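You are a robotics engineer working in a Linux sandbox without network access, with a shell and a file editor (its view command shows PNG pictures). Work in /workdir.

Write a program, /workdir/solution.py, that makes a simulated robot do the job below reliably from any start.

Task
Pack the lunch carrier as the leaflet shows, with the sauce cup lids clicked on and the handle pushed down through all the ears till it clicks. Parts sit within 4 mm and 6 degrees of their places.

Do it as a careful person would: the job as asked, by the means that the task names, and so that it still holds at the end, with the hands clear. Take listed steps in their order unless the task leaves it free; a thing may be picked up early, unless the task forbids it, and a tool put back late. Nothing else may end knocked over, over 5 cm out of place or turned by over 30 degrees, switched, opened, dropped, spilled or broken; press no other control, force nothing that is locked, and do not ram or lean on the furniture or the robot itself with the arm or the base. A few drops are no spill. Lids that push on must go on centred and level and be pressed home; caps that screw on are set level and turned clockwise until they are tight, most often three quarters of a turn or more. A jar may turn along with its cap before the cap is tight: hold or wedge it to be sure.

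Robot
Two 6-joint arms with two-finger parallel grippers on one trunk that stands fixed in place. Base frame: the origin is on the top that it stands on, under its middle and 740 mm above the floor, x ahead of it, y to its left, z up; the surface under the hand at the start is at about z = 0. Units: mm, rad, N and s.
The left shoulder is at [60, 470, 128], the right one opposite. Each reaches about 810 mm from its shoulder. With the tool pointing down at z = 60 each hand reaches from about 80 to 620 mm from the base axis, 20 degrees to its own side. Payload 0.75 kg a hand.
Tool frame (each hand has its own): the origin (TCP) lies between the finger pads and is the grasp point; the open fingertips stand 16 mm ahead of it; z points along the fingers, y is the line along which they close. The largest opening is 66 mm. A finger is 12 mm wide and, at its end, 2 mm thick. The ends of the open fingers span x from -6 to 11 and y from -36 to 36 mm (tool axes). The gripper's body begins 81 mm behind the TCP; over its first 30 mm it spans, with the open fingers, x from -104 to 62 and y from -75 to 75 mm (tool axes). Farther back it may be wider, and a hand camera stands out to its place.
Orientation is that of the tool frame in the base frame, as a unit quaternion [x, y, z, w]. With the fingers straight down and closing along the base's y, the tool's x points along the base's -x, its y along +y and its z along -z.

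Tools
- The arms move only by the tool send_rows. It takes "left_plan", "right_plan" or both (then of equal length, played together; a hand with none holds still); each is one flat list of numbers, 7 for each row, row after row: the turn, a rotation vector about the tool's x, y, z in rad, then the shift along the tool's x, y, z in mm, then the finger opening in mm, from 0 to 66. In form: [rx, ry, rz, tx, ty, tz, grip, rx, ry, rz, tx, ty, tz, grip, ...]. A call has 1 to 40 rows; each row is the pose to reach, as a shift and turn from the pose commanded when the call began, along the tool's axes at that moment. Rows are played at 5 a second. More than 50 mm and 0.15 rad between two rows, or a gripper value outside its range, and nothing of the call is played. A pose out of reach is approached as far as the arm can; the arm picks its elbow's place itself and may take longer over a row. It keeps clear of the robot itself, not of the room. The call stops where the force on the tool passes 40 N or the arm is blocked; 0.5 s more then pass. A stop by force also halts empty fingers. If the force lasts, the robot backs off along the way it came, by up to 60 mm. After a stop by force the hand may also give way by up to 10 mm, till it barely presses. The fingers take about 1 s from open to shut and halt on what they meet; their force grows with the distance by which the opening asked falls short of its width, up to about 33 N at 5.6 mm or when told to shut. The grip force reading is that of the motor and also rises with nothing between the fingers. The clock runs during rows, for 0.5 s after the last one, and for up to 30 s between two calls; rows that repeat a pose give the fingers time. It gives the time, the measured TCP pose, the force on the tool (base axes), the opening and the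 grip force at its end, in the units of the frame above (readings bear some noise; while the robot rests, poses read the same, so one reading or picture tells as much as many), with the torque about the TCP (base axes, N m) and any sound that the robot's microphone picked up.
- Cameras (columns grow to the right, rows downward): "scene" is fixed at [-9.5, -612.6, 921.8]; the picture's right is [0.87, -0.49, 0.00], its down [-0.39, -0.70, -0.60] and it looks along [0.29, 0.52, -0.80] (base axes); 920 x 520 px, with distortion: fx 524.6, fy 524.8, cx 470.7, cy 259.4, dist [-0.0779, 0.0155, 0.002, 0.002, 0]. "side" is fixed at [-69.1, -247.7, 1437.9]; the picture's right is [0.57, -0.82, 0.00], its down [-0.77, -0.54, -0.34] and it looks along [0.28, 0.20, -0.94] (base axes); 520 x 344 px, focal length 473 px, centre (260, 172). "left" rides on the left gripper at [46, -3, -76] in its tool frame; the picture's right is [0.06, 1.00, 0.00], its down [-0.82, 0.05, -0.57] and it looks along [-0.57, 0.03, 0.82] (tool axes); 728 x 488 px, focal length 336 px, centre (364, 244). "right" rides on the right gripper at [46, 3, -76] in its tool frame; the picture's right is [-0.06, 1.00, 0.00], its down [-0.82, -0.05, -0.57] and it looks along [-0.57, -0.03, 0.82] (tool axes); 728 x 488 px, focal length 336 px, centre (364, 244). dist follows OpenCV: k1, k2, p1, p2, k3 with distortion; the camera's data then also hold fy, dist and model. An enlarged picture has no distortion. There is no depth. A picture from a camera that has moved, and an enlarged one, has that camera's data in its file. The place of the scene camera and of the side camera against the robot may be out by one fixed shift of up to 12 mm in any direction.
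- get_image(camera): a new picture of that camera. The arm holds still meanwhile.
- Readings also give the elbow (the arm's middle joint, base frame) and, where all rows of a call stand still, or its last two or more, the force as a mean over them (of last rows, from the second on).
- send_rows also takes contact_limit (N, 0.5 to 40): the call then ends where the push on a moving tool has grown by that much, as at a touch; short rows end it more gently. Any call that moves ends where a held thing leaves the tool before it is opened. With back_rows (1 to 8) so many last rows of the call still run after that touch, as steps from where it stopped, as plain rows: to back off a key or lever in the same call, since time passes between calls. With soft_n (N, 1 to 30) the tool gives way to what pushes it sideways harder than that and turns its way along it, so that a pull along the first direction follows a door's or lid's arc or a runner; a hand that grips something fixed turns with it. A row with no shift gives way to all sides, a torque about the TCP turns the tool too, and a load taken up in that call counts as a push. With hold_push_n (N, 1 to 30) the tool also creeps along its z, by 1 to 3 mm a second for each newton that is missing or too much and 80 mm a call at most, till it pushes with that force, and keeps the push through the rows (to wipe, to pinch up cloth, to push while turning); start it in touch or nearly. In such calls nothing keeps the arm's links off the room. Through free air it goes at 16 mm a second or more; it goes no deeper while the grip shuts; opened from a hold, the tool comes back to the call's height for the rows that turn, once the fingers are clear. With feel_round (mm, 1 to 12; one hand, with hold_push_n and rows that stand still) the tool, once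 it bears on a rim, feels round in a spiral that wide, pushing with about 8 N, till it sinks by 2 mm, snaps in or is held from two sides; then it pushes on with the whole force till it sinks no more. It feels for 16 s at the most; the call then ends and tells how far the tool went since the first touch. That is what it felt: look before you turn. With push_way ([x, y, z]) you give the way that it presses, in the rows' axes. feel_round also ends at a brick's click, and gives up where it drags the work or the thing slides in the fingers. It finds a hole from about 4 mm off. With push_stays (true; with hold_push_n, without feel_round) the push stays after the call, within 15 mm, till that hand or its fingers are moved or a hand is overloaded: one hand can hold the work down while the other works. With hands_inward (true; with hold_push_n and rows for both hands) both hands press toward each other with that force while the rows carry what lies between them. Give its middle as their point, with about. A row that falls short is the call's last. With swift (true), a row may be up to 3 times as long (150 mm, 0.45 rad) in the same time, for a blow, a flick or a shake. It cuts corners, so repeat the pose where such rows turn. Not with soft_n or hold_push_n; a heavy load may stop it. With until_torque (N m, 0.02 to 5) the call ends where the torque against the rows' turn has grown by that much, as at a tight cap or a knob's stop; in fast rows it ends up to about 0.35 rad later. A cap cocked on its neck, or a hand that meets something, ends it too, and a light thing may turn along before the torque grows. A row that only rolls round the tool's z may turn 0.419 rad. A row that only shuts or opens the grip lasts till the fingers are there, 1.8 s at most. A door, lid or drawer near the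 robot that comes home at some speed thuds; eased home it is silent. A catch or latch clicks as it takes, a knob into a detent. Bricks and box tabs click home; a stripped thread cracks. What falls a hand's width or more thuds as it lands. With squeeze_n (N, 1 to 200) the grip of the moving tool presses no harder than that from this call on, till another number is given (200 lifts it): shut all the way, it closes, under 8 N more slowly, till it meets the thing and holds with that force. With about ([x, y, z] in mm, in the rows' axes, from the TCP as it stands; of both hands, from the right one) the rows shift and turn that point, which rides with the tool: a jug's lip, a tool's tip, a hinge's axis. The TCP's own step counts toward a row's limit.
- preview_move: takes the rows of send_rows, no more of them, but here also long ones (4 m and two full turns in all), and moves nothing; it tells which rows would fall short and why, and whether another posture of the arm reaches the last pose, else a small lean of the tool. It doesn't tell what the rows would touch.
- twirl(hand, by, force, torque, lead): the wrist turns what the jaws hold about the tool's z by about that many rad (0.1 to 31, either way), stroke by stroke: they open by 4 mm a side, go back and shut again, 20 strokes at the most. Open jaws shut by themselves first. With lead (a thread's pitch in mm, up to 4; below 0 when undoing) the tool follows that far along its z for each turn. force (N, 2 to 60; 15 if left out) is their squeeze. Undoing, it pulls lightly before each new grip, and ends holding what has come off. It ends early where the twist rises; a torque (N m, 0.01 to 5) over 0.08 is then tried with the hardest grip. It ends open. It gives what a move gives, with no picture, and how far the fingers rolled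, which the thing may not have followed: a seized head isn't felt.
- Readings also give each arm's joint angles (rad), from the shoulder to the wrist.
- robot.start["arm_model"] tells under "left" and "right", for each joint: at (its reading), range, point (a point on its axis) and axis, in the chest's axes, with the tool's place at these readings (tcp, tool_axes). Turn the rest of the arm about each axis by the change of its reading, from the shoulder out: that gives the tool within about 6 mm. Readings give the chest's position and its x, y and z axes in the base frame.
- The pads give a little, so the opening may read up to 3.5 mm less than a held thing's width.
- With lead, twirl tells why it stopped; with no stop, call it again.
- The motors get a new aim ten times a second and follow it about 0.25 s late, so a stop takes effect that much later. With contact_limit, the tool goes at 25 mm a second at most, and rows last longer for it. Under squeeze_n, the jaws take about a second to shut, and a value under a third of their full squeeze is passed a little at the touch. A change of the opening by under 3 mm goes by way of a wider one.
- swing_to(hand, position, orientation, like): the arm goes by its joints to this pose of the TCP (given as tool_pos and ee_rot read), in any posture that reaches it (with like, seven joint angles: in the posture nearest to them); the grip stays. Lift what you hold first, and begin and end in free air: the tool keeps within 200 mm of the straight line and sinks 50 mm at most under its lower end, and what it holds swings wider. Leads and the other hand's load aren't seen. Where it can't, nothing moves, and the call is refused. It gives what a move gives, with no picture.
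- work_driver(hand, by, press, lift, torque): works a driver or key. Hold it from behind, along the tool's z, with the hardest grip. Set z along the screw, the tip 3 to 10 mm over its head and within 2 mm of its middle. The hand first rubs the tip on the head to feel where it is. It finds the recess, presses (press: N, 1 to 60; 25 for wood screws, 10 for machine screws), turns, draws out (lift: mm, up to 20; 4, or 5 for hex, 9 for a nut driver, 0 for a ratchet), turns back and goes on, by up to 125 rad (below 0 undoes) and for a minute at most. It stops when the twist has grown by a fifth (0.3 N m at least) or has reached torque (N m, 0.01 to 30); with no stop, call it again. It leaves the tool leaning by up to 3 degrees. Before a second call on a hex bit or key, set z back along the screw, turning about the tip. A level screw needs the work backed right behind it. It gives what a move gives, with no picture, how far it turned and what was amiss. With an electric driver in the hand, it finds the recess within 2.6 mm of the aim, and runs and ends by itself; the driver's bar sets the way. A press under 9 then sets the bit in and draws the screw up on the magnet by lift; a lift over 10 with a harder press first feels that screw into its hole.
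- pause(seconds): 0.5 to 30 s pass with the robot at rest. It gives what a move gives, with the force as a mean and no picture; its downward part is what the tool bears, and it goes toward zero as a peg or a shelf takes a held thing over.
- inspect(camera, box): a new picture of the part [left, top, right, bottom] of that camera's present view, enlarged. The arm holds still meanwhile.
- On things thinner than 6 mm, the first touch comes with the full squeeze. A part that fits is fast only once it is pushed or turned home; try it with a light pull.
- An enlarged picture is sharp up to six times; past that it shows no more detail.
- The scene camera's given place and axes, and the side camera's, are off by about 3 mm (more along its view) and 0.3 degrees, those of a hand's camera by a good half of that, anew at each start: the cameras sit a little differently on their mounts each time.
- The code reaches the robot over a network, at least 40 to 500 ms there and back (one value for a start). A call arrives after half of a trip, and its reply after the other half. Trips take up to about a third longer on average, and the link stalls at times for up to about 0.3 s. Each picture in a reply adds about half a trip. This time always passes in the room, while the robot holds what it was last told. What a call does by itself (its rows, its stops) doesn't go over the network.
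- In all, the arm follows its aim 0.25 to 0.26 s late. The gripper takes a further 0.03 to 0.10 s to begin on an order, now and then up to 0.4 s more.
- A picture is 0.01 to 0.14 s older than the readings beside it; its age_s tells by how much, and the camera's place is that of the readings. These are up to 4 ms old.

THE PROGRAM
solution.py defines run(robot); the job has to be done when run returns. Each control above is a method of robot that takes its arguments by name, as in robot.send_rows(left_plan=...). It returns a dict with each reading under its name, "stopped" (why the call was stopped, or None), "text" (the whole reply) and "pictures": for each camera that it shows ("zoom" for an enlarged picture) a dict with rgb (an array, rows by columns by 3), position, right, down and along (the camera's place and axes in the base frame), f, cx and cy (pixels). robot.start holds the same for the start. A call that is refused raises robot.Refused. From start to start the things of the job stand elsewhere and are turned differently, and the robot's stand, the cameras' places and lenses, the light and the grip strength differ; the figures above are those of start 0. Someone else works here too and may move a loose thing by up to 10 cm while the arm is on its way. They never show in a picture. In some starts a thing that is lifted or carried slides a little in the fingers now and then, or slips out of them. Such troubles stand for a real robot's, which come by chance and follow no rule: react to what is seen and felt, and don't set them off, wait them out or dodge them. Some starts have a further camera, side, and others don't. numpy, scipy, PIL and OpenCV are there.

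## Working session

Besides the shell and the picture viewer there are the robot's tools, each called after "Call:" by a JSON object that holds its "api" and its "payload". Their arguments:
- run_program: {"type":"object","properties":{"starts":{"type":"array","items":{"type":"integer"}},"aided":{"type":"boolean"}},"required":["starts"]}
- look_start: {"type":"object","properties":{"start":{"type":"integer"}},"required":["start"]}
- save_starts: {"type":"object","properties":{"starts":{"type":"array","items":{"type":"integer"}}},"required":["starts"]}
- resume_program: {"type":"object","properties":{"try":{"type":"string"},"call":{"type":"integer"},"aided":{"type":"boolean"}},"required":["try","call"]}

Start 0 reads:
time: 0.0
left_tool_pos: [311.9, 279.8, 299.9]
left_ee_rot: [0.001, 1.0, 0.005, -0.007]
left_wrist_force: [0.1, 0.1, 0.1]
left_ft_torque: [-0.01, -0.01, 0.02]
left_width: 66.0
left_grip_force: 0.0
left_joint angles: [0.648, -0.108, 0.0, 1.454, 0.0, 1.813, 0.644]
left_elbow: [81.1, 454.2, 432.7]
right_tool_pos: [300.5, -470.1, 324.1]
right_ee_rot: [0.002, 1.0, -0.001, -0.008]
right_wrist_force: [0.2, 0.3, -1.3]
right_ft_torque: [0.01, 0.06, 0.02]
right_width: 66.0
right_grip_force: 0.0
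right_joint angles: [0.002, -0.332, 0.0, 1.588, -0.002, 1.902, 0.003]
right_elbow: [19.3, -470.2, 431.2]
chest position: [-0.1, 0.1, 127.9]
chest axes: [[1.0, 0.0, 0.0], [0.0, 1.0, 0.0], [0.0, 0.0, 1.0]]
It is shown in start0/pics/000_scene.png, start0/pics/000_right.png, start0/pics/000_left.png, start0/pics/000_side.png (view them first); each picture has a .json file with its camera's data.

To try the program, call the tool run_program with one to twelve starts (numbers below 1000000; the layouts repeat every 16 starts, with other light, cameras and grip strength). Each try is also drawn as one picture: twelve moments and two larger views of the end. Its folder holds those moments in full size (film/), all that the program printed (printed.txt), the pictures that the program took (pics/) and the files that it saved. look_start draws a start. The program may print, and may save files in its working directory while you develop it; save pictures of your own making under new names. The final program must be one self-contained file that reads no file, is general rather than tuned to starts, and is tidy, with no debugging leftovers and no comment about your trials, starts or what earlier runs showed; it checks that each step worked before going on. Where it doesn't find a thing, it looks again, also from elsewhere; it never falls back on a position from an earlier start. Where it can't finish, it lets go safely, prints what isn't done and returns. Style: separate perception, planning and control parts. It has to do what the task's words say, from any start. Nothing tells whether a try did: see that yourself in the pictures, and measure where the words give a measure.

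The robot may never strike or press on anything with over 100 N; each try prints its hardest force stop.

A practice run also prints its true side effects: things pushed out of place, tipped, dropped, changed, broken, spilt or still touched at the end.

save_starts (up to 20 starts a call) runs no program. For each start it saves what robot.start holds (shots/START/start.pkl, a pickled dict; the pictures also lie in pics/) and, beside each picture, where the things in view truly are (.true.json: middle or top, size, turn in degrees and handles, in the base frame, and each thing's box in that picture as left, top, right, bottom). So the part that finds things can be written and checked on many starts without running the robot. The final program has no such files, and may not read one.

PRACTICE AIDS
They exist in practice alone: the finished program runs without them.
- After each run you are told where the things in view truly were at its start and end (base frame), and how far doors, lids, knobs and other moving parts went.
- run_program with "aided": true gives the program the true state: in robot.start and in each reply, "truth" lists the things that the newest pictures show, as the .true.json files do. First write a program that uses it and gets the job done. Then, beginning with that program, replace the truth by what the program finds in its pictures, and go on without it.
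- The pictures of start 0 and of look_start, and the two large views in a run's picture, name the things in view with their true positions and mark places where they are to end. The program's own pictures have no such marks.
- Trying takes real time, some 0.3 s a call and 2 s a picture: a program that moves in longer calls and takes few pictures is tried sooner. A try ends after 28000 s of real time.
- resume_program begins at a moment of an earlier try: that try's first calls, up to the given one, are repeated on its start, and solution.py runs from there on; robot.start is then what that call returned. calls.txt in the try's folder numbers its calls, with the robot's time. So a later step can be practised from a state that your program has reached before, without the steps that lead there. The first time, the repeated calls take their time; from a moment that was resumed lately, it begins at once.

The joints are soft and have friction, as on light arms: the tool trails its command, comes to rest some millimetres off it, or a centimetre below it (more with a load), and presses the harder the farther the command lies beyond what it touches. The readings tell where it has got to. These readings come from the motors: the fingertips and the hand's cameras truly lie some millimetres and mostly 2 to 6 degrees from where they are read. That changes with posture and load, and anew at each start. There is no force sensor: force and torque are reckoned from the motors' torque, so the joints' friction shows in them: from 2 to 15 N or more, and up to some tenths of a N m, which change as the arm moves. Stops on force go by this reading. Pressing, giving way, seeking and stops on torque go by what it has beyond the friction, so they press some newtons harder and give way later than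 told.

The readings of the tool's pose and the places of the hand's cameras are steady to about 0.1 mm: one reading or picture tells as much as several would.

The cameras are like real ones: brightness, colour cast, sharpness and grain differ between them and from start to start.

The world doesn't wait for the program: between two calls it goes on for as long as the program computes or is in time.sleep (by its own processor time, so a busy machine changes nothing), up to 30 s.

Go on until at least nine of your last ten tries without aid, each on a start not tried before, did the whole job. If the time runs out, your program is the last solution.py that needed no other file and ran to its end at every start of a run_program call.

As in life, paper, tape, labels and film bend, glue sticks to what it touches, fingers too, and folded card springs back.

```bash
cd /workdir; ls -laR . | head -50; cat start0/pics/*.json; nproc; python3 -V
```

```text
.:
total 16
drwxr-xr-x  4 agent agent 4096 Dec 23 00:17 .
drwxr-xr-x 22 root  root  4096 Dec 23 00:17 ..
drwxr-xr-x  2 agent agent 4096 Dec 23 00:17 pics
drwxr-xr-x  3 agent agent 4096 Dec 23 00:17 start0

./pics:
total 8
drwxr-xr-x 2 agent agent 4096 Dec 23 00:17 .
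drwxr-xr-x 4 agent agent 4096 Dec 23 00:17 ..

./start0:
total 12
drwxr-xr-x 3 agent agent 4096 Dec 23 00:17 .
drwxr-xr-x 4 agent agent 4096 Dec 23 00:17 ..
drwxr-xr-x 2 agent agent 4096 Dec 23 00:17 pics

./start0/pics:
total 1768
drwxr-xr-x 2 agent agent   4096 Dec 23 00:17 .
drwxr-xr-x 3 agent agent   4096 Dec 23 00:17 ..
-rw-r--r-- 1 agent agent    193 Jan  1  1970 000_left.json
-rw-r--r-- 1 agent agent 477422 Jan  1  1970 000_left.png
-rw-r--r-- 1 agent agent    196 Jan  1  1970 000_right.json
-rw-r--r-- 1 agent agent 369436 Jan  1  1970 000_right.png
-rw-r--r-- 1 agent agent    270 Jan  1  1970 000_scene.json
-rw-r--r-- 1 agent agent 633086 Jan  1  1970 000_scene.png
-rw-r--r-- 1 agent agent    195 Jan  1  1970 000_side.json
-rw-r--r-- 1 agent agent 296142 Jan  1  1970 000_side.png
{"position": [266.4, 276.4, 376.0], "right": [-0.0577, 0.9983, 0.0118], "down": [0.825, 0.041, 0.5638], "along": [0.5623, 0.0423, -0.8259], "f": 335.9, "cx": 364.0, "cy": 244.0, "age_s": 0.033}{"position": [255.5, -466.9, 400.3], "right": [0.0637, 0.998, -0.0026], "down": [0.826, -0.0512, 0.5613], "along": [0.5601, -0.0379, -0.8276], "f": 335.9, "cx": 364.0, "cy": 244.0, "age_s": 0.023}{"position": [-9.5, -612.6, 921.8], "right": [0.872, -0.4894, 0.0], "down": [-0.3933, -0.7008, -0.5951], "along": [0.2912, 0.5189, -0.8037], "f": 524.6, "cx": 470.7, "cy": 259.4, "fy": 524.8, "dist": [-0.0779, 0.0155, 0.002, 0.002, 0], "model": "radial", "age_s": 0.048}{"position": [-69.1, -247.7, 1437.9], "right": [0.5736, -0.8191, 0.0], "down": [-0.769, -0.5385, -0.3444], "along": [0.2821, 0.1975, -0.9388], "f": 472.6, "cx": 260.0, "cy": 172.0, "age_s": 0.09}2
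Python 3.13.15
```

View /workdir/start0/pics/000_scene.png

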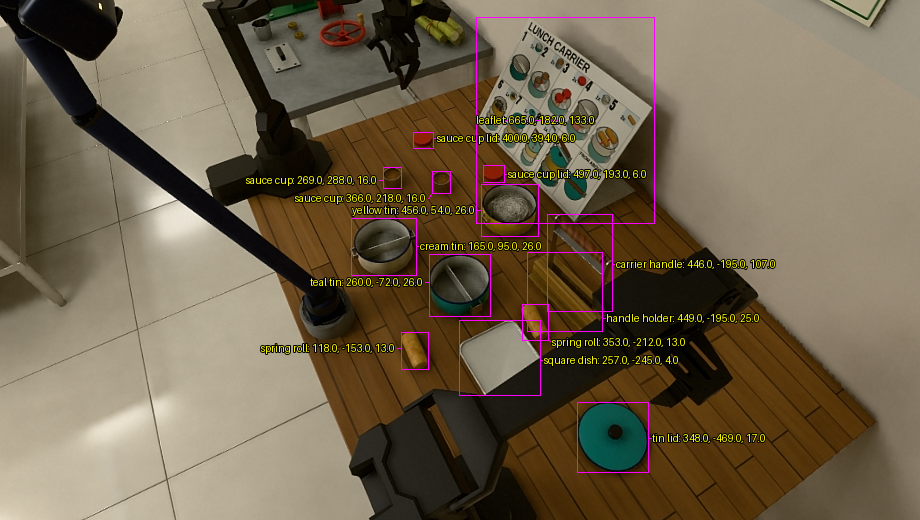

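View /workdir/start0/pics/000_right.png

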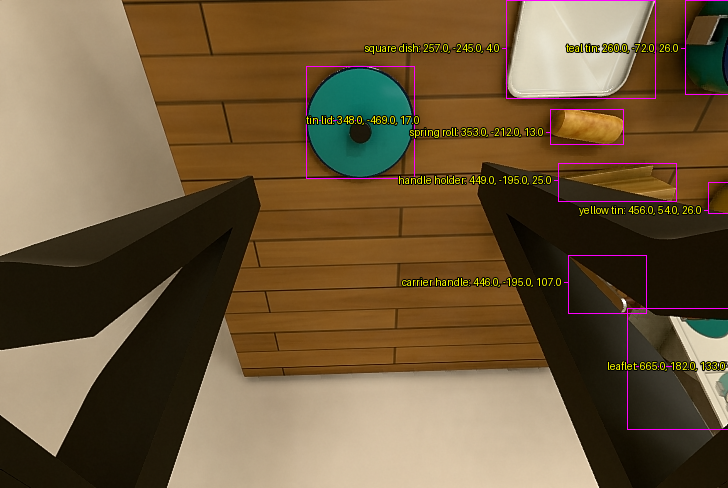

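View /workdir/start0/pics/000_left.png

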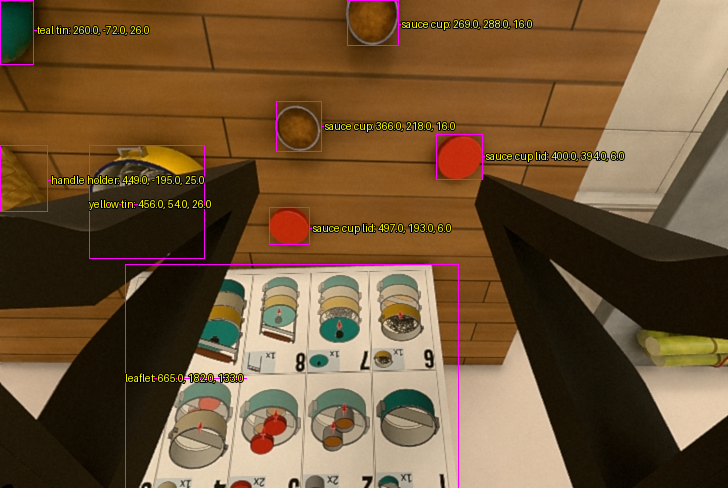

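View /workdir/start0/pics/000_side.png

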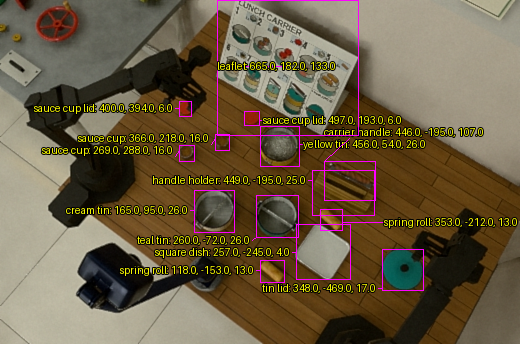

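Call:
{"api": "save_starts", "payload": {"starts": [0,1,2,3,4,5,6,7,8,9,10,11,12,13,14,15]}}

```text
shots/0: start.pkl, pics/000_scene.true.json, pics/000_right.true.json, pics/000_left.true.json, pics/000_side.true.json
shots/1: start.pkl, pics/000_scene.true.json, pics/000_right.true.json, pics/000_left.true.json, pics/000_side.true.json
shots/2: start.pkl, pics/000_scene.true.json, pics/000_right.true.json, pics/000_left.true.json, pics/000_side.true.json
shots/3: start.pkl, pics/000_scene.true.json, pics/000_right.true.json, pics/000_left.true.json, pics/000_side.true.json
shots/4: start.pkl, pics/000_scene.true.json, pics/000_right.true.json, pics/000_left.true.json, pics/000_side.true.json
shots/5: start.pkl, pics/000_scene.true.json, pics/000_right.true.json, pics/000_left.true.json, pics/000_side.true.json
shots/6: start.pkl, pics/000_scene.true.json, pics/000_right.true.json, pics/000_left.true.json, pics/000_side.true.json
shots/7: start.pkl, pics/000_scene.true.json, pics/000_right.true.json, pics/000_left.true.json, pics/000_side.true.json
shots/8: start.pkl, pics/000_scene.true.json, pics/000_right.true.json, pics/000_left.true.json, pics/000_side.true.json
shots/9: start.pkl, pics/000_scene.true.json, pics/000_right.true.json, pics/000_left.true.json, pics/000_side.true.json
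shots/10: start.pkl, pics/000_scene.true.json, pics/000_right.true.json, pics/000_left.true.json, pics/000_side.true.json
shots/11: start.pkl, pics/000_scene.true.json, pics/000_right.true.json, pics/000_left.true.json, pics/000_side.true.json
shots/12: start.pkl, pics/000_scene.true.json, pics/000_right.true.json, pics/000_left.true.json, pics/000_side.true.json
shots/13: start.pkl, pics/000_scene.true.json, pics/000_right.true.json, pics/000_left.true.json, pics/000_side.true.json
shots/14: start.pkl, pics/000_scene.true.json, pics/000_right.true.json, pics/000_left.true.json, pics/000_side.true.json
shots/15: start.pkl, pics/000_scene.true.json, pics/000_right.true.json, pics/000_left.true.json, pics/000_side.true.json
```

```bash
cd /workdir; ls -R shots/0; cat shots/0/pics/000_scene.true.json; python3 -c "
import pickle
d=pickle.load(open('shots/0/start.pkl','rb'))
for k,v in d.items():
    if k=='pictures':
        for c,p in v.items():
            print(c,{a:(b if a!='rgb' else (b.shape,b.dtype)) for a,b in p.items()})
    else: print(k,':',v)
"; free -g; pip list 2>/dev/null
```

```text
shots/0:
pics
start.pkl

shots/0/pics:
000_left.json
000_left.png
000_left.true.json
000_right.json
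000_right.png
000_right.true.json
000_scene.json
000_scene.png
000_scene.true.json
000_side.json
000_side.png
000_side.true.json
{"time_s": 0.0, "things": [{"name": "teal tin", "centre": [260.0, -72.0, 26.0], "size": [139.0, 120.0, 52.0], "yaw": -88.0, "tilt": 0, "foot_top_z": [0.0, 52.0], "box": [429, 254, 490, 316]}, {"name": "cream tin", "centre": [165.0, 95.0, 26.0], "size": [139.0, 120.0, 52.0], "yaw": -6.0, "tilt": 0, "foot_top_z": [0.0, 52.0], "box": [351, 218, 416, 275]}, {"name": "yellow tin", "centre": [456.0, 54.0, 26.0], "size": [139.0, 120.0, 52.0], "yaw": 3.0, "tilt": 0, "foot_top_z": [0.0, 52.0], "box": [481, 184, 538, 236]}, {"name": "tin lid", "centre": [348.0, -469.0, 17.0], "size": [120.0, 120.0, 34.0], "yaw": 148.0, "tilt": 0, "foot_top_z": [0.0, 34.0], "box": [577, 402, 648, 472]}, {"name": "sauce cup", "centre": [366.0, 218.0, 16.0], "size": [43.0, 43.0, 31.0], "yaw": -105.0, "tilt": 0, "foot_top_z": [0.0, 31.0], "box": [432, 171, 450, 193]}, {"name": "spring roll", "centre": [118.0, -153.0, 13.0], "size": [76.0, 30.0, 25.0], "yaw": -95.0, "tilt": 0, "foot_top_z": [0.0, 25.0], "box": [401, 332, 428, 369]}, {"name": "sauce cup", "centre": [269.0, 288.0, 16.0], "size": [43.0, 43.0, 31.0], "yaw": -45.0, "tilt": 0, "foot_top_z": [0.0, 31.0], "box": [383, 167, 401, 188]}, {"name": "spring roll", "centre": [353.0, -212.0, 13.0], "size": [76.0, 30.0, 25.0], "yaw": -100.0, "tilt": 0, "foot_top_z": [0.0, 25.0], "box": [522, 304, 548, 340]}, {"name": "sauce cup lid", "centre": [400.0, 394.0, 6.0], "size": [50.0, 50.0, 12.0], "yaw": 11.0, "tilt": 0, "foot_top_z": [0.0, 12.0], "box": [413, 132, 433, 148]}, {"name": "sauce cup lid", "centre": [497.0, 193.0, 6.0], "size": [50.0, 50.0, 12.0], "yaw": 117.0, "tilt": 0, "foot_top_z": [0.0, 12.0], "box": [483, 165, 504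, 182]}, {"name": "carrier handle", "centre": [446.0, -195.0, 107.0], "size": [132.0, 19.0, 194.0], "yaw": -82.0, "tilt": 2, "foot_top_z": [10.0, 204.0], "box": [547, 214, 612, 311]}, {"name": "square dish", "centre": [257.0, -245.0, 4.0], "size": [130.0, 130.0, 8.0], "yaw": -90.0, "tilt": 0, "foot_top_z": [0.0, 8.0], "box": [459, 320, 540, 395]}, {"name": "leaflet", "centre": [665.0, 182.0, 133.0], "size": [420.0, 193.0, 265.0], "yaw": -87.0, "tilt": 0, "foot_top_z": [0.0, 265.0], "box": [476, 17, 654, 223]}, {"name": "handle holder", "centre": [449.0, -195.0, 25.0], "size": [180.0, 70.0, 50.0], "yaw": -82.0, "tilt": 0, "foot_top_z": [0.0, 50.0], "box": [527, 252, 602, 331]}]}stopped : None
text : time: 0.0
left_tool_pos: [311.9, 279.8, 299.9]
left_ee_rot: [0.001, 1.0, 0.005, -0.007]
left_wrist_force: [0.1, 0.1, 0.1]
left_ft_torque: [-0.01, -0.01, 0.02]
left_width: 66.0
left_grip_force: 0.0
left_joint angles: [0.648, -0.108, 0.0, 1.454, 0.0, 1.813, 0.644]
left_elbow: [81.1, 454.2, 432.7]
right_tool_pos: [300.5, -470.1, 324.1]
right_ee_rot: [0.002, 1.0, -0.001, -0.008]
right_wrist_force: [0.2, 0.3, -1.3]
right_ft_torque: [0.01, 0.06, 0.02]
right_width: 66.0
right_grip_force: 0.0
right_joint angles: [0.002, -0.332, 0.0, 1.588, -0.002, 1.902, 0.003]
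right_elbow: [19.3, -470.2, 431.2]
chest position: [-0.1, 0.1, 127.9]
chest axes: [[1.0, 0.0, 0.0], [0.0, 1.0, 0.0], [0.0, 0.0, 1.0]]
time : 0.0
left_tool_pos : [311.9, 279.8, 299.9]
left_ee_rot : [0.001, 1.0, 0.005, -0.007]
left_wrist_force : [0.1, 0.1, 0.1]
left_ft_torque : [-0.01, -0.01, 0.02]
left_width : 66.0
left_grip_force : 0.0
left_joint angles : [0.648, -0.108, 0.0, 1.454, 0.0, 1.813, 0.644]
left_elbow : [81.1, 454.2, 432.7]
right_tool_pos : [300.5, -470.1, 324.1]
right_ee_rot : [0.002, 1.0, -0.001, -0.008]
right_wrist_force : [0.2, 0.3, -1.3]
right_ft_torque : [0.01, 0.06, 0.02]
right_width : 66.0
right_grip_force : 0.0
right_joint angles : [0.002, -0.332, 0.0, 1.588, -0.002, 1.902, 0.003]
right_elbow : [19.3, -470.2, 431.2]
chest position : [-0.1, 0.1, 127.9]
chest axes : [[1.0, 0.0, 0.0], [0.0, 1.0, 0.0], [0.0, 0.0, 1.0]]
scene {'position': array([  -9.5, -612.6,  921.8]), 'right': array([ 0.872 , -0.4894,  0.    ]), 'down': array([-0.3933, -0.7008, -0.5951]), 'along': array([ 0.2912,  0.5189, -0.8037]), 'f': 524.6, 'cx': 470.7, 'cy': 259.4, 'fy': 524.8, 'dist': array([-0.0779,  0.0155,  0.002 ,  0.002 ,  0.    ]), 'model': 'radial', 'age_s': 0.048, 'rgb': ((520, 920, 3), dtype('uint8'))}
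right {'position': array([ 255.5, -466.9,  400.3]), 'right': array([ 0.0637,  0.998 , -0.0026]), 'down': array([ 0.826 , -0.0512,  0.5613]), 'along': array([ 0.5601, -0.0379, -0.8276]), 'f': 335.9, 'cx': 364.0, 'cy': 244.0, 'age_s': 0.023, 'rgb': ((488, 728, 3), dtype('uint8'))}
left {'position': array([266.4, 276.4, 376. ]), 'right': array([-0.0577,  0.9983,  0.0118]), 'down': array([0.825 , 0.041 , 0.5638]), 'along': array([ 0.5623,  0.0423, -0.8259]), 'f': 335.9, 'cx': 364.0, 'cy': 244.0, 'age_s': 0.033, 'rgb': ((488, 728, 3), dtype('uint8'))}
side {'position': array([ -69.1, -247.7, 1437.9]), 'right': array([ 0.5736, -0.8191,  0.    ]), 'down': array([-0.769 , -0.5385, -0.3444]), 'along': array([ 0.2821,  0.1975, -0.9388]), 'f': 472.6, 'cx': 260.0, 'cy': 172.0, 'age_s': 0.09, 'rgb': ((344, 520, 3), dtype('uint8'))}
arm_model : {'left': {'at': [0.64682, -0.10804, 0.0, 1.45403, 0.00017, 1.8141, 0.64403], 'range': [[-3.05433, 3.05433], [-1.81514, 1.22173], [0.0, 0.0], [0.03491, 3.10669], [-3.05433, 3.05433], [-1.8326, 2.19911], [-3.05433, 3.05433]], 'point': [[60.0, 470.0, -48.0], [60.0, 470.0, 0.0], [60.0, 470.0, 0.0], [81.4, 453.8, 304.7], [237.0, 336.3, 349.3], [314.8, 277.6, 371.6], [313.3, 278.7, 266.9]], 'axis': [[0.0, 0.0, -1.0], [0.6026, 0.798, 0.0], [0.0, 0.0, 0.0], [0.6026, 0.798, 0.0], [-0.7779, 0.5874, -0.223], [0.6026, 0.798, -0.0002], [0.0148, -0.0109, 0.9998]], 'slides': [False, False, False, False, False, False, False], 'tcp': [311.9, 279.8, 171.9], 'tool_axes': [[-0.9999, 0.0019, 0.014], [0.0021, 0.9999, 0.0109], [-0.014, 0.0109, -0.9998]]}, 'right': {'at': [0.0014, -0.33196, 0.0, 1.58808, -0.00192, 1.90241, 0.00401], 'range': [[-3.05433, 3.05433], [-1.81514, 1.22173], [0.0, 0.0], [0.03491, 3.10669], [-3.05433, 3.05433], [-1.8326, 2.19911], [-3.05433, 3.05433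]], 'point': [[60.0, -470.0, -48.0], [60.0, -470.0, 0.0], [60.0, -470.0, 0.0], [18.6, -470.1, 303.1], [208.7, -469.8, 364.9], [303.8, -469.6, 395.9], [302.1, -469.8, 291.1]], 'axis': [[0.0, 0.0, 1.0], [-0.0015, 1.0, 0.0], [0.0, 0.0, 0.0], [-0.0015, 1.0, 0.0], [0.9509, 0.0014, 0.3094], [-0.0009, 1.0, -0.0018], [-0.017, -0.0018, -0.9999]], 'slides': [False, False, False, False, False, False, False], 'tcp': [300.5, -470.0, 196.2], 'tool_axes': [[-0.9999, 0.004, 0.0162], [0.0039, 1.0, -0.0018], [-0.0162, -0.0018, -0.9999]]}}
               total        used        free      shared  buff/cache   available
Mem:               3           0           3           0           0           3
Swap:              0           0           0
```

View /workdir/shots/0/pics/000_scene.png

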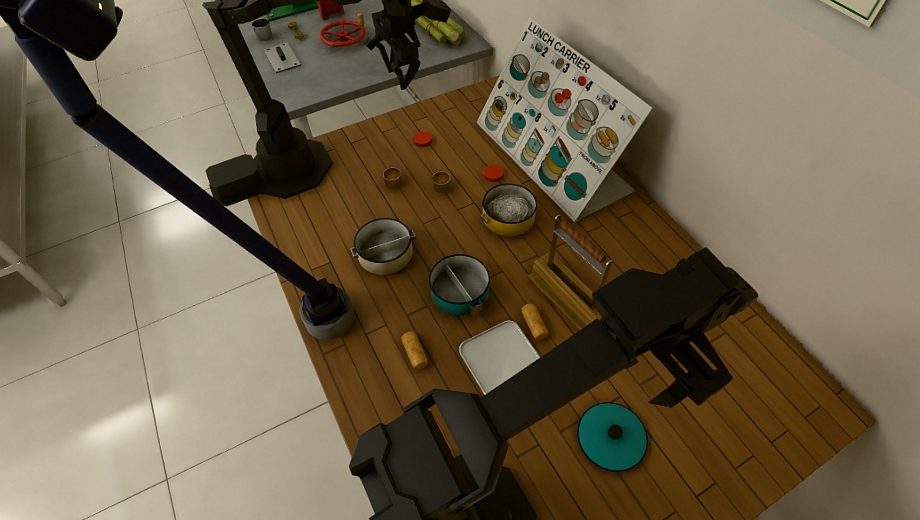

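```bash
cd /workdir; mkdir -p dev view; cat > dev/mont.py <<'E'
import pickle,cv2,numpy as np,json
ims=[]
for s in range(16):
    d=pickle.load(open(f'shots/{s}/start.pkl','rb'))
    im=d['pictures']['scene']['rgb'][:,:,::-1].copy()
    print(s,list(d['pictures']),im.shape,d['pictures']['scene']['position'],d['pictures']['scene']['along'],d['pictures']['scene']['f'],d['left_tool_pos'],d['right_tool_pos'],d['chest position'], d['pictures'].get('side',{}).get('position'))
    cv2.putText(im,str(s),(10,500),0,1.5,(0,0,255),3)
    ims.append(cv2.resize(im,(920,520)))
    for t in json.load(open(f'shots/{s}/pics/000_scene.true.json'))['things']:
        print('    ',t['name'],t['centre'],t['size'],t['yaw'],t['tilt'], {k:v for k,v in t.items() if k not in('name','centre','size','yaw','tilt','box','foot_top_z')})
for k in range(4):
    a=ims[4*k:4*k+4]
    cv2.imwrite(f'view/m{k}.png',np.vstack([np.hstack(a[:2]),np.hstack(a[2:])]))
E
python3 dev/mont.py
cat > solution.py <<'E'
def run(robot):
    for box in ([470,10,660,230],[490,30,570,110],[540,70,620,150],[570,90,655,175],[470,80,550,160],[510,120,610,220],[420,245,500,325],[345,205,425,285],[470,170,550,250],[510,205,640,335],[570,395,655,480],[375,125,455,205]):
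        r=robot.inspect(camera='scene',box=box)
        print(r['text'], {k:(v if k!='rgb' else v.shape) for k,v in r['pictures']['zoom'].items()})
E
```

```text
0 ['scene', 'right', 'left', 'side'] (520, 920, 3) [  -9.5 -612.6  921.8] [ 0.2912  0.5189 -0.8037] 524.6 [311.9, 279.8, 299.9] [300.5, -470.1, 324.1] [-0.1, 0.1, 127.9] [ -69.1 -247.7 1437.9]
     teal tin [260.0, -72.0, 26.0] [139.0, 120.0, 52.0] -88.0 0 {}
     cream tin [165.0, 95.0, 26.0] [139.0, 120.0, 52.0] -6.0 0 {}
     yellow tin [456.0, 54.0, 26.0] [139.0, 120.0, 52.0] 3.0 0 {}
     tin lid [348.0, -469.0, 17.0] [120.0, 120.0, 34.0] 148.0 0 {}
     sauce cup [366.0, 218.0, 16.0] [43.0, 43.0, 31.0] -105.0 0 {}
     spring roll [118.0, -153.0, 13.0] [76.0, 30.0, 25.0] -95.0 0 {}
     sauce cup [269.0, 288.0, 16.0] [43.0, 43.0, 31.0] -45.0 0 {}
     spring roll [353.0, -212.0, 13.0] [76.0, 30.0, 25.0] -100.0 0 {}
     sauce cup lid [400.0, 394.0, 6.0] [50.0, 50.0, 12.0] 11.0 0 {}
     sauce cup lid [497.0, 193.0, 6.0] [50.0, 50.0, 12.0] 117.0 0 {}
     carrier handle [446.0, -195.0, 107.0] [132.0, 19.0, 194.0] -82.0 2 {}
     square dish [257.0, -245.0, 4.0] [130.0, 130.0, 8.0] -90.0 0 {}
     leaflet [665.0, 182.0, 133.0] [420.0, 193.0, 265.0] -87.0 0 {}
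     handle holder [449.0, -195.0, 25.0] [180.0, 70.0, 50.0] -82.0 0 {}
1 ['scene', 'right', 'left', 'side'] (520, 920, 3) [-147.6 -597.4  787.8] [ 0.4787  0.6113 -0.6302] 664.7 [315.3, 412.0, 323.5] [300.2, -469.8, 324.2] [0.1, -0.0, 128.1] [-204.8 -114.6 1413.3]
     teal tin [278.0, 42.0, 26.0] [139.0, 120.0, 52.0] -99.0 0 {}
     cream tin [198.0, 241.0, 26.0] [139.0, 120.0, 52.0] 113.0 0 {}
     yellow tin [372.0, 230.0, 26.0] [139.0, 120.0, 52.0] 97.0 0 {}
     tin lid [429.0, -245.0, 17.0] [120.0, 120.0, 34.0] 5.0 0 {}
     sauce cup [444.0, 401.0, 16.0] [43.0, 43.0, 31.0] -25.0 0 {}
     spring roll [176.0, -303.0, 13.0] [76.0, 30.0, 25.0] -54.0 0 {}
     sauce cup [516.0, 321.0, 16.0] [43.0, 43.0, 31.0] 67.0 0 {}
     spring roll [118.0, -79.0, 13.0] [76.0, 30.0, 25.0] 0.0 0 {}
     sauce cup lid [272.0, 392.0, 6.0] [50.0, 50.0, 12.0] -132.0 0 {}
     sauce cup lid [407.0, 524.0, 6.0] [50.0, 50.0, 12.0] -51.0 0 {}
     carrier handle [489.0, -66.0, 107.0] [132.0, 19.0, 194.0] -67.0 2 {}
     leaflet [666.0, 274.0, 133.0] [420.0, 193.0, 265.0] -88.0 0 {}
2 ['scene', 'right', 'left', 'side'] (520, 920, 3) [-258.7  506.2  635. ] [ 0.59   -0.527  -0.6117] 615.1 [302.0, 184.0, 298.8] [281.2, -62.8, 297.1] [-0.1, 0.1, 128.0] [ -78.7  -80.8 1402.5]
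     teal tin [261.0, -38.0, 26.0] [139.0, 120.0, 52.0] -94.0 0 {}
     cream tin [95.0, 154.0, 26.0] [139.0, 120.0, 52.0] -96.0 0 {}
     yellow tin [467.0, 74.0, 26.0] [139.0, 120.0, 52.0] 178.0 0 {}
     tin lid [297.0, -415.0, 17.0] [120.0, 120.0, 34.0] -145.0 0 {}
     sauce cup [326.0, 311.0, 16.0] [43.0, 43.0, 31.0] 104.0 0 {}
     spring roll [147.0, -329.0, 13.0] [76.0, 30.0, 25.0] 26.0 0 {}
     sauce cup [320.0, 142.0, 16.0] [43.0, 43.0, 31.0] -54.0 0 {}
     spring roll [127.0, -151.0, 13.0] [76.0, 30.0, 25.0] 17.0 0 {}
     sauce cup lid [438.0, 294.0, 6.0] [50.0, 50.0, 12.0] -97.0 0 {}
     sauce cup lid [453.0, 193.0, 6.0] [50.0, 50.0, 12.0] 42.0 0 {}
     carrier handle [416.0, -135.0, 107.0] [132.0, 19.0, 194.0] -73.0 2 {}
     handle holder [418.0, -134.0, 25.0] [180.0, 70.0, 50.0] -73.0 0 {}
     square dish [257.0, -245.0, 4.0] [130.0, 130.0, 8.0] -90.0 0 {}
     leaflet [676.0, 137.0, 133.0] [420.0, 193.0, 265.0] -91.0 0 {}
3 ['scene', 'right', 'left', 'side'] (520, 920, 3) [-103.7 -457.6  938.4] [ 0.3778  0.4268 -0.8216] 586.7 [306.1, 179.0, 298.8] [300.5, -470.8, 324.1] [0.0, -0.0, 127.8] [ -47.7  -97.  1432.9]
     teal tin [288.0, -77.0, 26.0] [139.0, 120.0, 52.0] -90.0 0 {}
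     cream tin [193.0, 148.0, 26.0] [139.0, 120.0, 52.0] -69.0 0 {}
     yellow tin [432.0, 71.0, 26.0] [139.0, 120.0, 52.0] -90.0 0 {}
     tin lid [466.0, -377.0, 17.0] [120.0, 120.0, 34.0] 33.0 0 {}
     sauce cup [409.0, 285.0, 16.0] [43.0, 43.0, 31.0] -136.0 0 {}
     spring roll [215.0, -376.0, 13.0] [76.0, 30.0, 25.0] -176.0 0 {}
     sauce cup [327.0, 293.0, 16.0] [43.0, 43.0, 31.0] 10.0 0 {}
     spring roll [142.0, -86.0, 13.0] [76.0, 30.0, 25.0] 33.0 0 {}
     sauce cup lid [354.0, 199.0, 6.0] [50.0, 50.0, 12.0] -111.0 0 {}
     sauce cup lid [233.0, 338.0, 6.0] [50.0, 50.0, 12.0] -139.0 0 {}
     carrier handle [444.0, -175.0, 107.0] [132.0, 19.0, 194.0] -82.0 2 {}
     square dish [257.0, -245.0, 4.0] [130.0, 130.0, 8.0] -90.0 0 {}
     leaflet [638.0, 119.0, 133.0] [420.0, 193.0, 265.0] -89.0 0 {}
     handle holder [447.0, -175.0, 25.0] [180.0, 70.0, 50.0] -82.0 0 {}
4 ['scene', 'right', 'left', 'side'] (520, 920, 3) [ -87.6 -750.2 1228.2] [ 0.332   0.5047 -0.7969] 664.7 [285.2, 209.8, 298.9] [283.1, -52.6, 297.5] [-0.1, 0.0, 128.1] [ 172.7  190.  1483.4]
     teal tin [243.0, -42.0, 26.0] [139.0, 120.0, 52.0] -76.0 0 {}
     cream tin [219.0, 134.0, 26.0] [139.0, 120.0, 52.0] 91.0 0 {}
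     yellow tin [426.0, 83.0, 26.0] [139.0, 120.0, 52.0] 68.0 0 {}
     tin lid [485.0, -368.0, 17.0] [120.0, 120.0, 34.0] -55.0 0 {}
     sauce cup [328.0, 353.0, 16.0] [43.0, 43.0, 31.0] 160.0 0 {}
     spring roll [283.0, -377.0, 13.0] [76.0, 30.0, 25.0] 29.0 0 {}
     sauce cup [358.0, 279.0, 16.0] [43.0, 43.0, 31.0] 91.0 0 {}
     spring roll [303.0, -227.0, 17.0] [76.0, 30.0, 25.0] 109.0 1 {}
     sauce cup lid [487.0, 298.0, 6.0] [50.0, 50.0, 12.0] -100.0 0 {}
     sauce cup lid [173.0, 264.0, 6.0] [50.0, 50.0, 12.0] -145.0 0 {}
     carrier handle [426.0, -125.0, 107.0] [132.0, 19.0, 194.0] -113.0 2 {}
     handle holder [429.0, -126.0, 25.0] [180.0, 70.0, 50.0] -113.0 0 {}
     square dish [266.0, -257.0, 4.0] [130.0, 130.0, 8.0] -87.0 0 {}
     leaflet [652.0, 253.0, 133.0] [420.0, 193.0, 265.0] -87.0 0 {}
5 ['scene', 'right', 'left', 'side'] (520, 920, 3) [ 251.4 -641.8  949.3] [ 0.0676  0.5503 -0.8322] 515.6 [290.3, 203.1, 299.3] [300.4, -469.4, 324.1] [-0.0, 0.1, 128.0] [119.9 547.9 949.5]
     teal tin [286.0, -76.0, 26.0] [139.0, 120.0, 52.0] -85.0 0 {}
     cream tin [167.0, 138.0, 26.0] [139.0, 120.0, 52.0] -5.0 0 {}
     yellow tin [353.0, 93.0, 26.0] [139.0, 120.0, 52.0] 84.0 0 {}
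     tin lid [486.0, -393.0, 17.0] [120.0, 120.0, 34.0] 139.0 0 {}
     sauce cup [353.0, 382.0, 16.0] [43.0, 43.0, 31.0] -116.0 0 {}
     spring roll [89.0, -227.0, 13.0] [76.0, 30.0, 25.0] -120.0 0 {}
     sauce cup [332.0, 238.0, 16.0] [43.0, 43.0, 31.0] -103.0 0 {}
     spring roll [125.0, -53.0, 13.0] [76.0, 30.0, 25.0] 35.0 0 {}
     sauce cup lid [434.0, 261.0, 6.0] [50.0, 50.0, 12.0] -53.0 0 {}
     sauce cup lid [86.0, 321.0, 6.0] [50.0, 50.0, 12.0] -21.0 0 {}
     carrier handle [475.0, -168.0, 107.0] [132.0, 19.0, 194.0] -79.0 2 {}
     leaflet [625.0, 190.0, 133.0] [420.0, 193.0, 265.0] -93.0 0 {}
     square dish [257.0, -245.0, 4.0] [130.0, 130.0, 8.0] -90.0 0 {}
6 ['scene', 'right', 'left', 'side'] (520, 920, 3) [-186.1 1014.2 1510.9] [ 0.2974 -0.5182 -0.8019] 664.7 [257.0, 133.1, 298.7] [282.5, -57.3, 297.4] [0.0, 0.0, 127.9] [ 568.6   96.9 1514.6]
     teal tin [260.0, -72.0, 26.0] [139.0, 120.0, 52.0] -93.0 0 {}
     cream tin [183.0, 162.0, 26.0] [139.0, 120.0, 52.0] 73.0 0 {}
     yellow tin [410.0, 15.0, 26.0] [139.0, 120.0, 52.0] -97.0 0 {}
     tin lid [382.0, -470.0, 17.0] [120.0, 120.0, 34.0] -42.0 0 {}
     sauce cup [423.0, 294.0, 16.0] [43.0, 43.0, 31.0] -150.0 0 {}
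     spring roll [144.0, -322.0, 13.0] [76.0, 30.0, 25.0] -81.0 0 {}
     sauce cup [317.0, 233.0, 16.0] [43.0, 43.0, 31.0] -38.0 0 {}
     spring roll [139.0, -55.0, 13.0] [76.0, 30.0, 25.0] 93.0 0 {}
     sauce cup lid [442.0, 145.0, 6.0] [50.0, 50.0, 12.0] -61.0 0 {}
     sauce cup lid [173.0, 361.0, 6.0] [50.0, 50.0, 12.0] -10.0 0 {}
     carrier handle [397.0, -184.0, 107.0] [132.0, 19.0, 194.0] -91.0 2 {}
     handle holder [399.0, -184.0, 25.0] [180.0, 70.0, 50.0] -91.0 0 {}
     square dish [257.0, -245.0, 4.0] [130.0, 130.0, 8.0] -90.0 0 {}
     leaflet [632.0, 276.0, 133.0] [420.0, 193.0, 265.0] -97.0 0 {}
7 ['scene', 'right', 'left', 'side'] (520, 920, 3) [138.6 541.4 980.5] [ 0.1309 -0.4937 -0.8597] 594.6 [296.7, 193.8, 298.8] [300.2, -469.2, 324.1] [0.2, -0.1, 127.9] [  15.9 -296.1 1118.8]
     teal tin [181.0, -75.0, 26.0] [139.0, 120.0, 52.0] -28.0 0 {}
     cream tin [163.0, 140.0, 26.0] [139.0, 120.0, 52.0] -172.0 0 {}
     yellow tin [379.0, 122.0, 26.0] [139.0, 120.0, 52.0] -89.0 0 {}
     tin lid [536.0, -386.0, 17.0] [120.0, 120.0, 34.0] 61.0 0 {}
     sauce cup [316.0, 261.0, 16.0] [43.0, 43.0, 31.0] -121.0 0 {}
     spring roll [82.0, -263.0, 13.0] [76.0, 30.0, 25.0] -4.0 0 {}
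     sauce cup [479.0, 290.0, 16.0] [43.0, 43.0, 31.0] 86.0 0 {}
     spring roll [277.0, -279.0, 17.0] [76.0, 30.0, 25.0] -41.0 0 {}
     sauce cup lid [400.0, 293.0, 6.0] [50.0, 50.0, 12.0] -108.0 0 {}
     sauce cup lid [202.0, 343.0, 6.0] [50.0, 50.0, 12.0] -83.0 0 {}
     carrier handle [425.0, -159.0, 107.0] [132.0, 19.0, 194.0] -88.0 2 {}
     square dish [278.0, -259.0, 4.0] [130.0, 130.0, 8.0] -82.0 0 {}
     leaflet [660.0, 143.0, 133.0] [420.0, 193.0, 265.0] -92.0 0 {}
8 ['scene', 'right', 'left', 'side'] (520, 920, 3) [-226.5 -558.9  893.2] [ 0.4723  0.5154 -0.715 ] 602.4 [302.7, 289.2, 345.1] [300.3, -470.3, 324.5] [-0.0, -0.0, 128.2] [  98.5  -59.6 1160.6]
     teal tin [163.0, -78.0, 26.0] [139.0, 120.0, 52.0] 156.0 0 {}
     cream tin [151.0, 106.0, 26.0] [139.0, 120.0, 52.0] -103.0 0 {}
     yellow tin [448.0, 121.0, 26.0] [139.0, 120.0, 52.0] 131.0 0 {}
     tin lid [449.0, -334.0, 17.0] [120.0, 120.0, 34.0] 93.0 0 {}
     sauce cup [166.0, 320.0, 16.0] [43.0, 43.0, 31.0] -126.0 0 {}
     spring roll [96.0, -226.0, 13.0] [76.0, 30.0, 25.0] -164.0 0 {}
     sauce cup [375.0, 315.0, 16.0] [43.0, 43.0, 31.0] 108.0 0 {}
     spring roll [312.0, -260.0, 17.0] [76.0, 30.0, 25.0] -70.0 0 {}
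     sauce cup lid [474.0, 325.0, 6.0] [50.0, 50.0, 12.0] -7.0 0 {}
     sauce cup lid [280.0, 204.0, 6.0] [50.0, 50.0, 12.0] 168.0 0 {}
     carrier handle [483.0, -152.0, 107.0] [132.0, 19.0, 194.0] -108.0 2 {}
     square dish [271.0, -252.0, 4.0] [130.0, 130.0, 8.0] -89.0 0 {}
9 ['scene', 'right', 'left', 'side'] (520, 920, 3) [-264.3 -731.3 1192.8] [ 0.4117  0.5085 -0.7563] 664.7 [270.4, 230.0, 321.5] [300.0, -469.3, 324.2] [-0.1, 0.1, 128.0] [  47.7  -48.8 1159.9]
     teal tin [225.0, -68.0, 26.0] [139.0, 120.0, 52.0] -90.0 0 {}
     cream tin [181.0, 121.0, 26.0] [139.0, 120.0, 52.0] -98.0 0 {}
     yellow tin [446.0, 74.0, 26.0] [139.0, 120.0, 52.0] -147.0 0 {}
     tin lid [534.0, -383.0, 17.0] [120.0, 120.0, 34.0] 112.0 0 {}
     sauce cup [163.0, 253.0, 16.0] [43.0, 43.0, 31.0] -60.0 0 {}
     spring roll [293.0, -272.0, 17.0] [76.0, 30.0, 25.0] -165.0 0 {}
     sauce cup [318.0, 309.0, 16.0] [43.0, 43.0, 31.0] -116.0 0 {}
     spring roll [110.0, -197.0, 13.0] [76.0, 30.0, 25.0] -152.0 0 {}
     sauce cup lid [236.0, 401.0, 6.0] [50.0, 50.0, 12.0] 123.0 0 {}
     sauce cup lid [445.0, 218.0, 6.0] [50.0, 50.0, 12.0] 153.0 0 {}
     carrier handle [427.0, -184.0, 107.0] [132.0, 19.0, 194.0] -103.0 2 {}
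     square dish [260.0, -229.0, 4.0] [130.0, 130.0, 8.0] -81.0 0 {}
     handle holder [429.0, -185.0, 25.0] [180.0, 70.0, 50.0] -103.0 0 {}
10 ['scene', 'right', 'left', 'side'] (520, 920, 3) [ -86.4 -594.6  884.1] [ 0.3848  0.5537 -0.7385] 599.2 [289.8, 203.6, 322.3] [300.4, -469.6, 324.1] [-0.1, -0.1, 127.9] [ -27.3  258.  1449.8]
     teal tin [281.0, -92.0, 26.0] [139.0, 120.0, 52.0] -88.0 0 {}
     cream tin [248.0, 104.0, 26.0] [139.0, 120.0, 52.0] -73.0 0 {}
     yellow tin [462.0, 57.0, 26.0] [139.0, 120.0, 52.0] -98.0 0 {}
     tin lid [415.0, -412.0, 17.0] [120.0, 120.0, 34.0] -140.0 0 {}
     sauce cup [413.0, 385.0, 16.0] [43.0, 43.0, 31.0] -165.0 0 {}
     spring roll [147.0, -240.0, 13.0] [76.0, 30.0, 25.0] 104.0 0 {}
     sauce cup [266.0, 434.0, 16.0] [43.0, 43.0, 31.0] -130.0 0 {}
     spring roll [123.0, -130.0, 13.0] [76.0, 30.0, 25.0] -102.0 0 {}
     sauce cup lid [480.0, 251.0, 6.0] [50.0, 50.0, 12.0] 153.0 0 {}
     sauce cup lid [355.0, 265.0, 6.0] [50.0, 50.0, 12.0] -27.0 0 {}
     carrier handle [422.0, -169.0, 107.0] [132.0, 19.0, 194.0] -75.0 2 {}
     square dish [257.0, -245.0, 4.0] [130.0, 130.0, 8.0] -90.0 0 {}
     leaflet [662.0, 158.0, 133.0] [420.0, 193.0, 265.0] -92.0 0 {}
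     handle holder [424.0, -168.0, 25.0] [180.0, 70.0, 50.0] -75.0 0 {}
11 ['scene', 'right', 'left', 'side'] (520, 920, 3) [-187.6 -518.7  975.9] [ 0.4379  0.4369 -0.7857] 621.4 [286.0, 209.4, 299.5] [300.2, -470.5, 324.0] [0.1, -0.1, 128.0] [ -14.1  109.  1149.9]
     teal tin [224.0, -47.0, 26.0] [139.0, 120.0, 52.0] 86.0 0 {}
     cream tin [125.0, 151.0, 26.0] [139.0, 120.0, 52.0] 38.0 0 {}
     yellow tin [433.0, 53.0, 26.0] [139.0, 120.0, 52.0] -95.0 0 {}
     tin lid [384.0, -466.0, 17.0] [120.0, 120.0, 34.0] 59.0 0 {}
     sauce cup [308.0, 148.0, 16.0] [43.0, 43.0, 31.0] 49.0 0 {}
     spring roll [110.0, -262.0, 13.0] [76.0, 30.0, 25.0] -19.0 0 {}
     sauce cup [286.0, 415.0, 16.0] [43.0, 43.0, 31.0] 162.0 0 {}
     spring roll [257.0, -235.0, 17.0] [76.0, 30.0, 25.0] 162.0 0 {}
     sauce cup lid [141.0, 327.0, 6.0] [50.0, 50.0, 12.0] 55.0 0 {}
     sauce cup lid [428.0, 277.0, 6.0] [50.0, 50.0, 12.0] 45.0 0 {}
     carrier handle [457.0, -171.0, 107.0] [132.0, 19.0, 194.0] -95.0 2 {}
     square dish [274.0, -265.0, 4.0] [130.0, 130.0, 8.0] -69.0 0 {}
     leaflet [655.0, 118.0, 133.0] [420.0, 193.0, 265.0] -95.0 0 {}
12 ['scene', 'right', 'left', 'side'] (520, 920, 3) [ -94.5 -656.6  949.9] [ 0.4013  0.5111 -0.7601] 599.6 [317.4, 273.4, 299.4] [280.3, -67.4, 297.8] [0.0, -0.0, 127.9] [  48.     9.9 1191.1]
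     teal tin [206.0, -64.0, 26.0] [139.0, 120.0, 52.0] 8.0 0 {}
     cream tin [180.0, 123.0, 26.0] [139.0, 120.0, 52.0] -66.0 0 {}
     yellow tin [440.0, 51.0, 26.0] [139.0, 120.0, 52.0] 21.0 0 {}
     tin lid [426.0, -458.0, 17.0] [120.0, 120.0, 34.0] -146.0 0 {}
     sauce cup [327.0, 256.0, 16.0] [43.0, 43.0, 31.0] 176.0 0 {}
     spring roll [259.0, -276.0, 17.0] [76.0, 30.0, 25.0] 82.0 0 {}
     sauce cup [125.0, 254.0, 16.0] [43.0, 43.0, 31.0] 179.0 0 {}
     spring roll [251.0, -404.0, 13.0] [76.0, 30.0, 25.0] 158.0 0 {}
     sauce cup lid [409.0, 295.0, 6.0] [50.0, 50.0, 12.0] -72.0 0 {}
     sauce cup lid [300.0, 405.0, 6.0] [50.0, 50.0, 12.0] 91.0 0 {}
     carrier handle [411.0, -172.0, 107.0] [132.0, 19.0, 194.0] -69.0 2 {}
     handle holder [413.0, -172.0, 25.0] [180.0, 70.0, 50.0] -69.0 0 {}
     square dish [226.0, -262.0, 4.0] [130.0, 130.0, 8.0] -96.0 0 {}
     leaflet [667.0, 82.0, 133.0] [420.0, 193.0, 265.0] -91.0 0 {}
13 ['scene', 'right', 'left', 'side'] (520, 920, 3) [  13.2 -598.1  925.3] [ 0.3591  0.5543 -0.7509] 599.9 [344.7, 357.9, 298.9] [300.1, -470.2, 324.1] [-0.1, 0.0, 128.0] [  84.3   11.  1140.2]
     teal tin [230.0, -63.0, 26.0] [139.0, 120.0, 52.0] 143.0 0 {}
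     cream tin [293.0, 119.0, 26.0] [139.0, 120.0, 52.0] 96.0 0 {}
     yellow tin [453.0, 68.0, 26.0] [139.0, 120.0, 52.0] -104.0 0 {}
     tin lid [522.0, -352.0, 17.0] [120.0, 120.0, 34.0] -52.0 0 {}
     sauce cup [283.0, 382.0, 16.0] [43.0, 43.0, 31.0] -135.0 0 {}
     spring roll [57.0, -104.0, 13.0] [76.0, 30.0, 25.0] 44.0 0 {}
     sauce cup [325.0, 237.0, 16.0] [43.0, 43.0, 31.0] -6.0 0 {}
     spring roll [382.0, -359.0, 13.0] [76.0, 30.0, 25.0] 74.0 0 {}
     sauce cup lid [433.0, 391.0, 6.0] [50.0, 50.0, 12.0] 147.0 0 {}
     sauce cup lid [73.0, 257.0, 6.0] [50.0, 50.0, 12.0] 23.0 0 {}
     carrier handle [438.0, -151.0, 107.0] [132.0, 19.0, 194.0] -82.0 2 {}
     leaflet [651.0, 231.0, 133.0] [420.0, 193.0, 265.0] -87.0 0 {}
     square dish [257.0, -245.0, 4.0] [130.0, 130.0, 8.0] -90.0 0 {}
14 ['scene', 'right', 'left', 'side'] (520, 920, 3) [-243.9 -543.6  841.9] [ 0.4525  0.5419 -0.7082] 590.3 [317.5, 273.6, 299.2] [300.2, -470.0, 324.2] [-0.1, 0.2, 127.8] [ 267.4 -206.9 1149.2]
     teal tin [227.0, -20.0, 26.0] [139.0, 120.0, 52.0] 20.0 0 {}
     cream tin [171.0, 169.0, 26.0] [139.0, 120.0, 52.0] -63.0 0 {}
     yellow tin [436.0, 87.0, 26.0] [139.0, 120.0, 52.0] 157.0 0 {}
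     tin lid [508.0, -342.0, 17.0] [120.0, 120.0, 34.0] 11.0 0 {}
     sauce cup [386.0, 290.0, 16.0] [43.0, 43.0, 31.0] 111.0 0 {}
     spring roll [90.0, -166.0, 13.0] [76.0, 30.0, 25.0] -29.0 0 {}
     sauce cup [314.0, 219.0, 16.0] [43.0, 43.0, 31.0] -99.0 0 {}
     spring roll [73.0, -243.0, 13.0] [76.0, 30.0, 25.0] -171.0 0 {}
     sauce cup lid [298.0, 330.0, 6.0] [50.0, 50.0, 12.0] 57.0 0 {}
     sauce cup lid [472.0, 259.0, 6.0] [50.0, 50.0, 12.0] -13.0 0 {}
     carrier handle [457.0, -109.0, 107.0] [132.0, 19.0, 194.0] -98.0 2 {}
     leaflet [658.0, 235.0, 133.0] [420.0, 193.0, 265.0] -95.0 0 {}
     square dish [257.0, -195.0, 4.0] [130.0, 130.0, 8.0] -90.0 0 {}
15 ['scene', 'right', 'left', 'side'] (520, 920, 3) [-144.7 -498.5  868. ] [ 0.4641  0.5035 -0.7288] 578.7 [285.0, 307.2, 299.9] [300.4, -469.2, 324.1] [0.1, 0.1, 128.0] [ -58.4  120.7 1063.1]
     teal tin [220.0, 35.0, 26.0] [139.0, 120.0, 52.0] -42.0 0 {}
     cream tin [221.0, 222.0, 26.0] [139.0, 120.0, 52.0] 82.0 0 {}
     yellow tin [423.0, 127.0, 26.0] [139.0, 120.0, 52.0] 171.0 0 {}
     tin lid [463.0, -246.0, 17.0] [120.0, 120.0, 34.0] 7.0 0 {}
     sauce cup [291.0, 454.0, 16.0] [43.0, 43.0, 31.0] 11.0 0 {}
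     spring roll [182.0, -233.0, 13.0] [76.0, 30.0, 25.0] 1.0 0 {}
     sauce cup [392.0, 338.0, 16.0] [43.0, 43.0, 31.0] 88.0 0 {}
     spring roll [319.0, -287.0, 13.0] [76.0, 30.0, 25.0] -8.0 0 {}
     sauce cup lid [418.0, 430.0, 6.0] [50.0, 50.0, 12.0] 157.0 0 {}
     sauce cup lid [110.0, 309.0, 6.0] [50.0, 50.0, 12.0] 92.0 0 {}
     carrier handle [423.0, -66.0, 107.0] [132.0, 19.0, 194.0] -77.0 2 {}
     leaflet [638.0, 190.0, 133.0] [420.0, 193.0, 265.0] -84.0 0 {}
```

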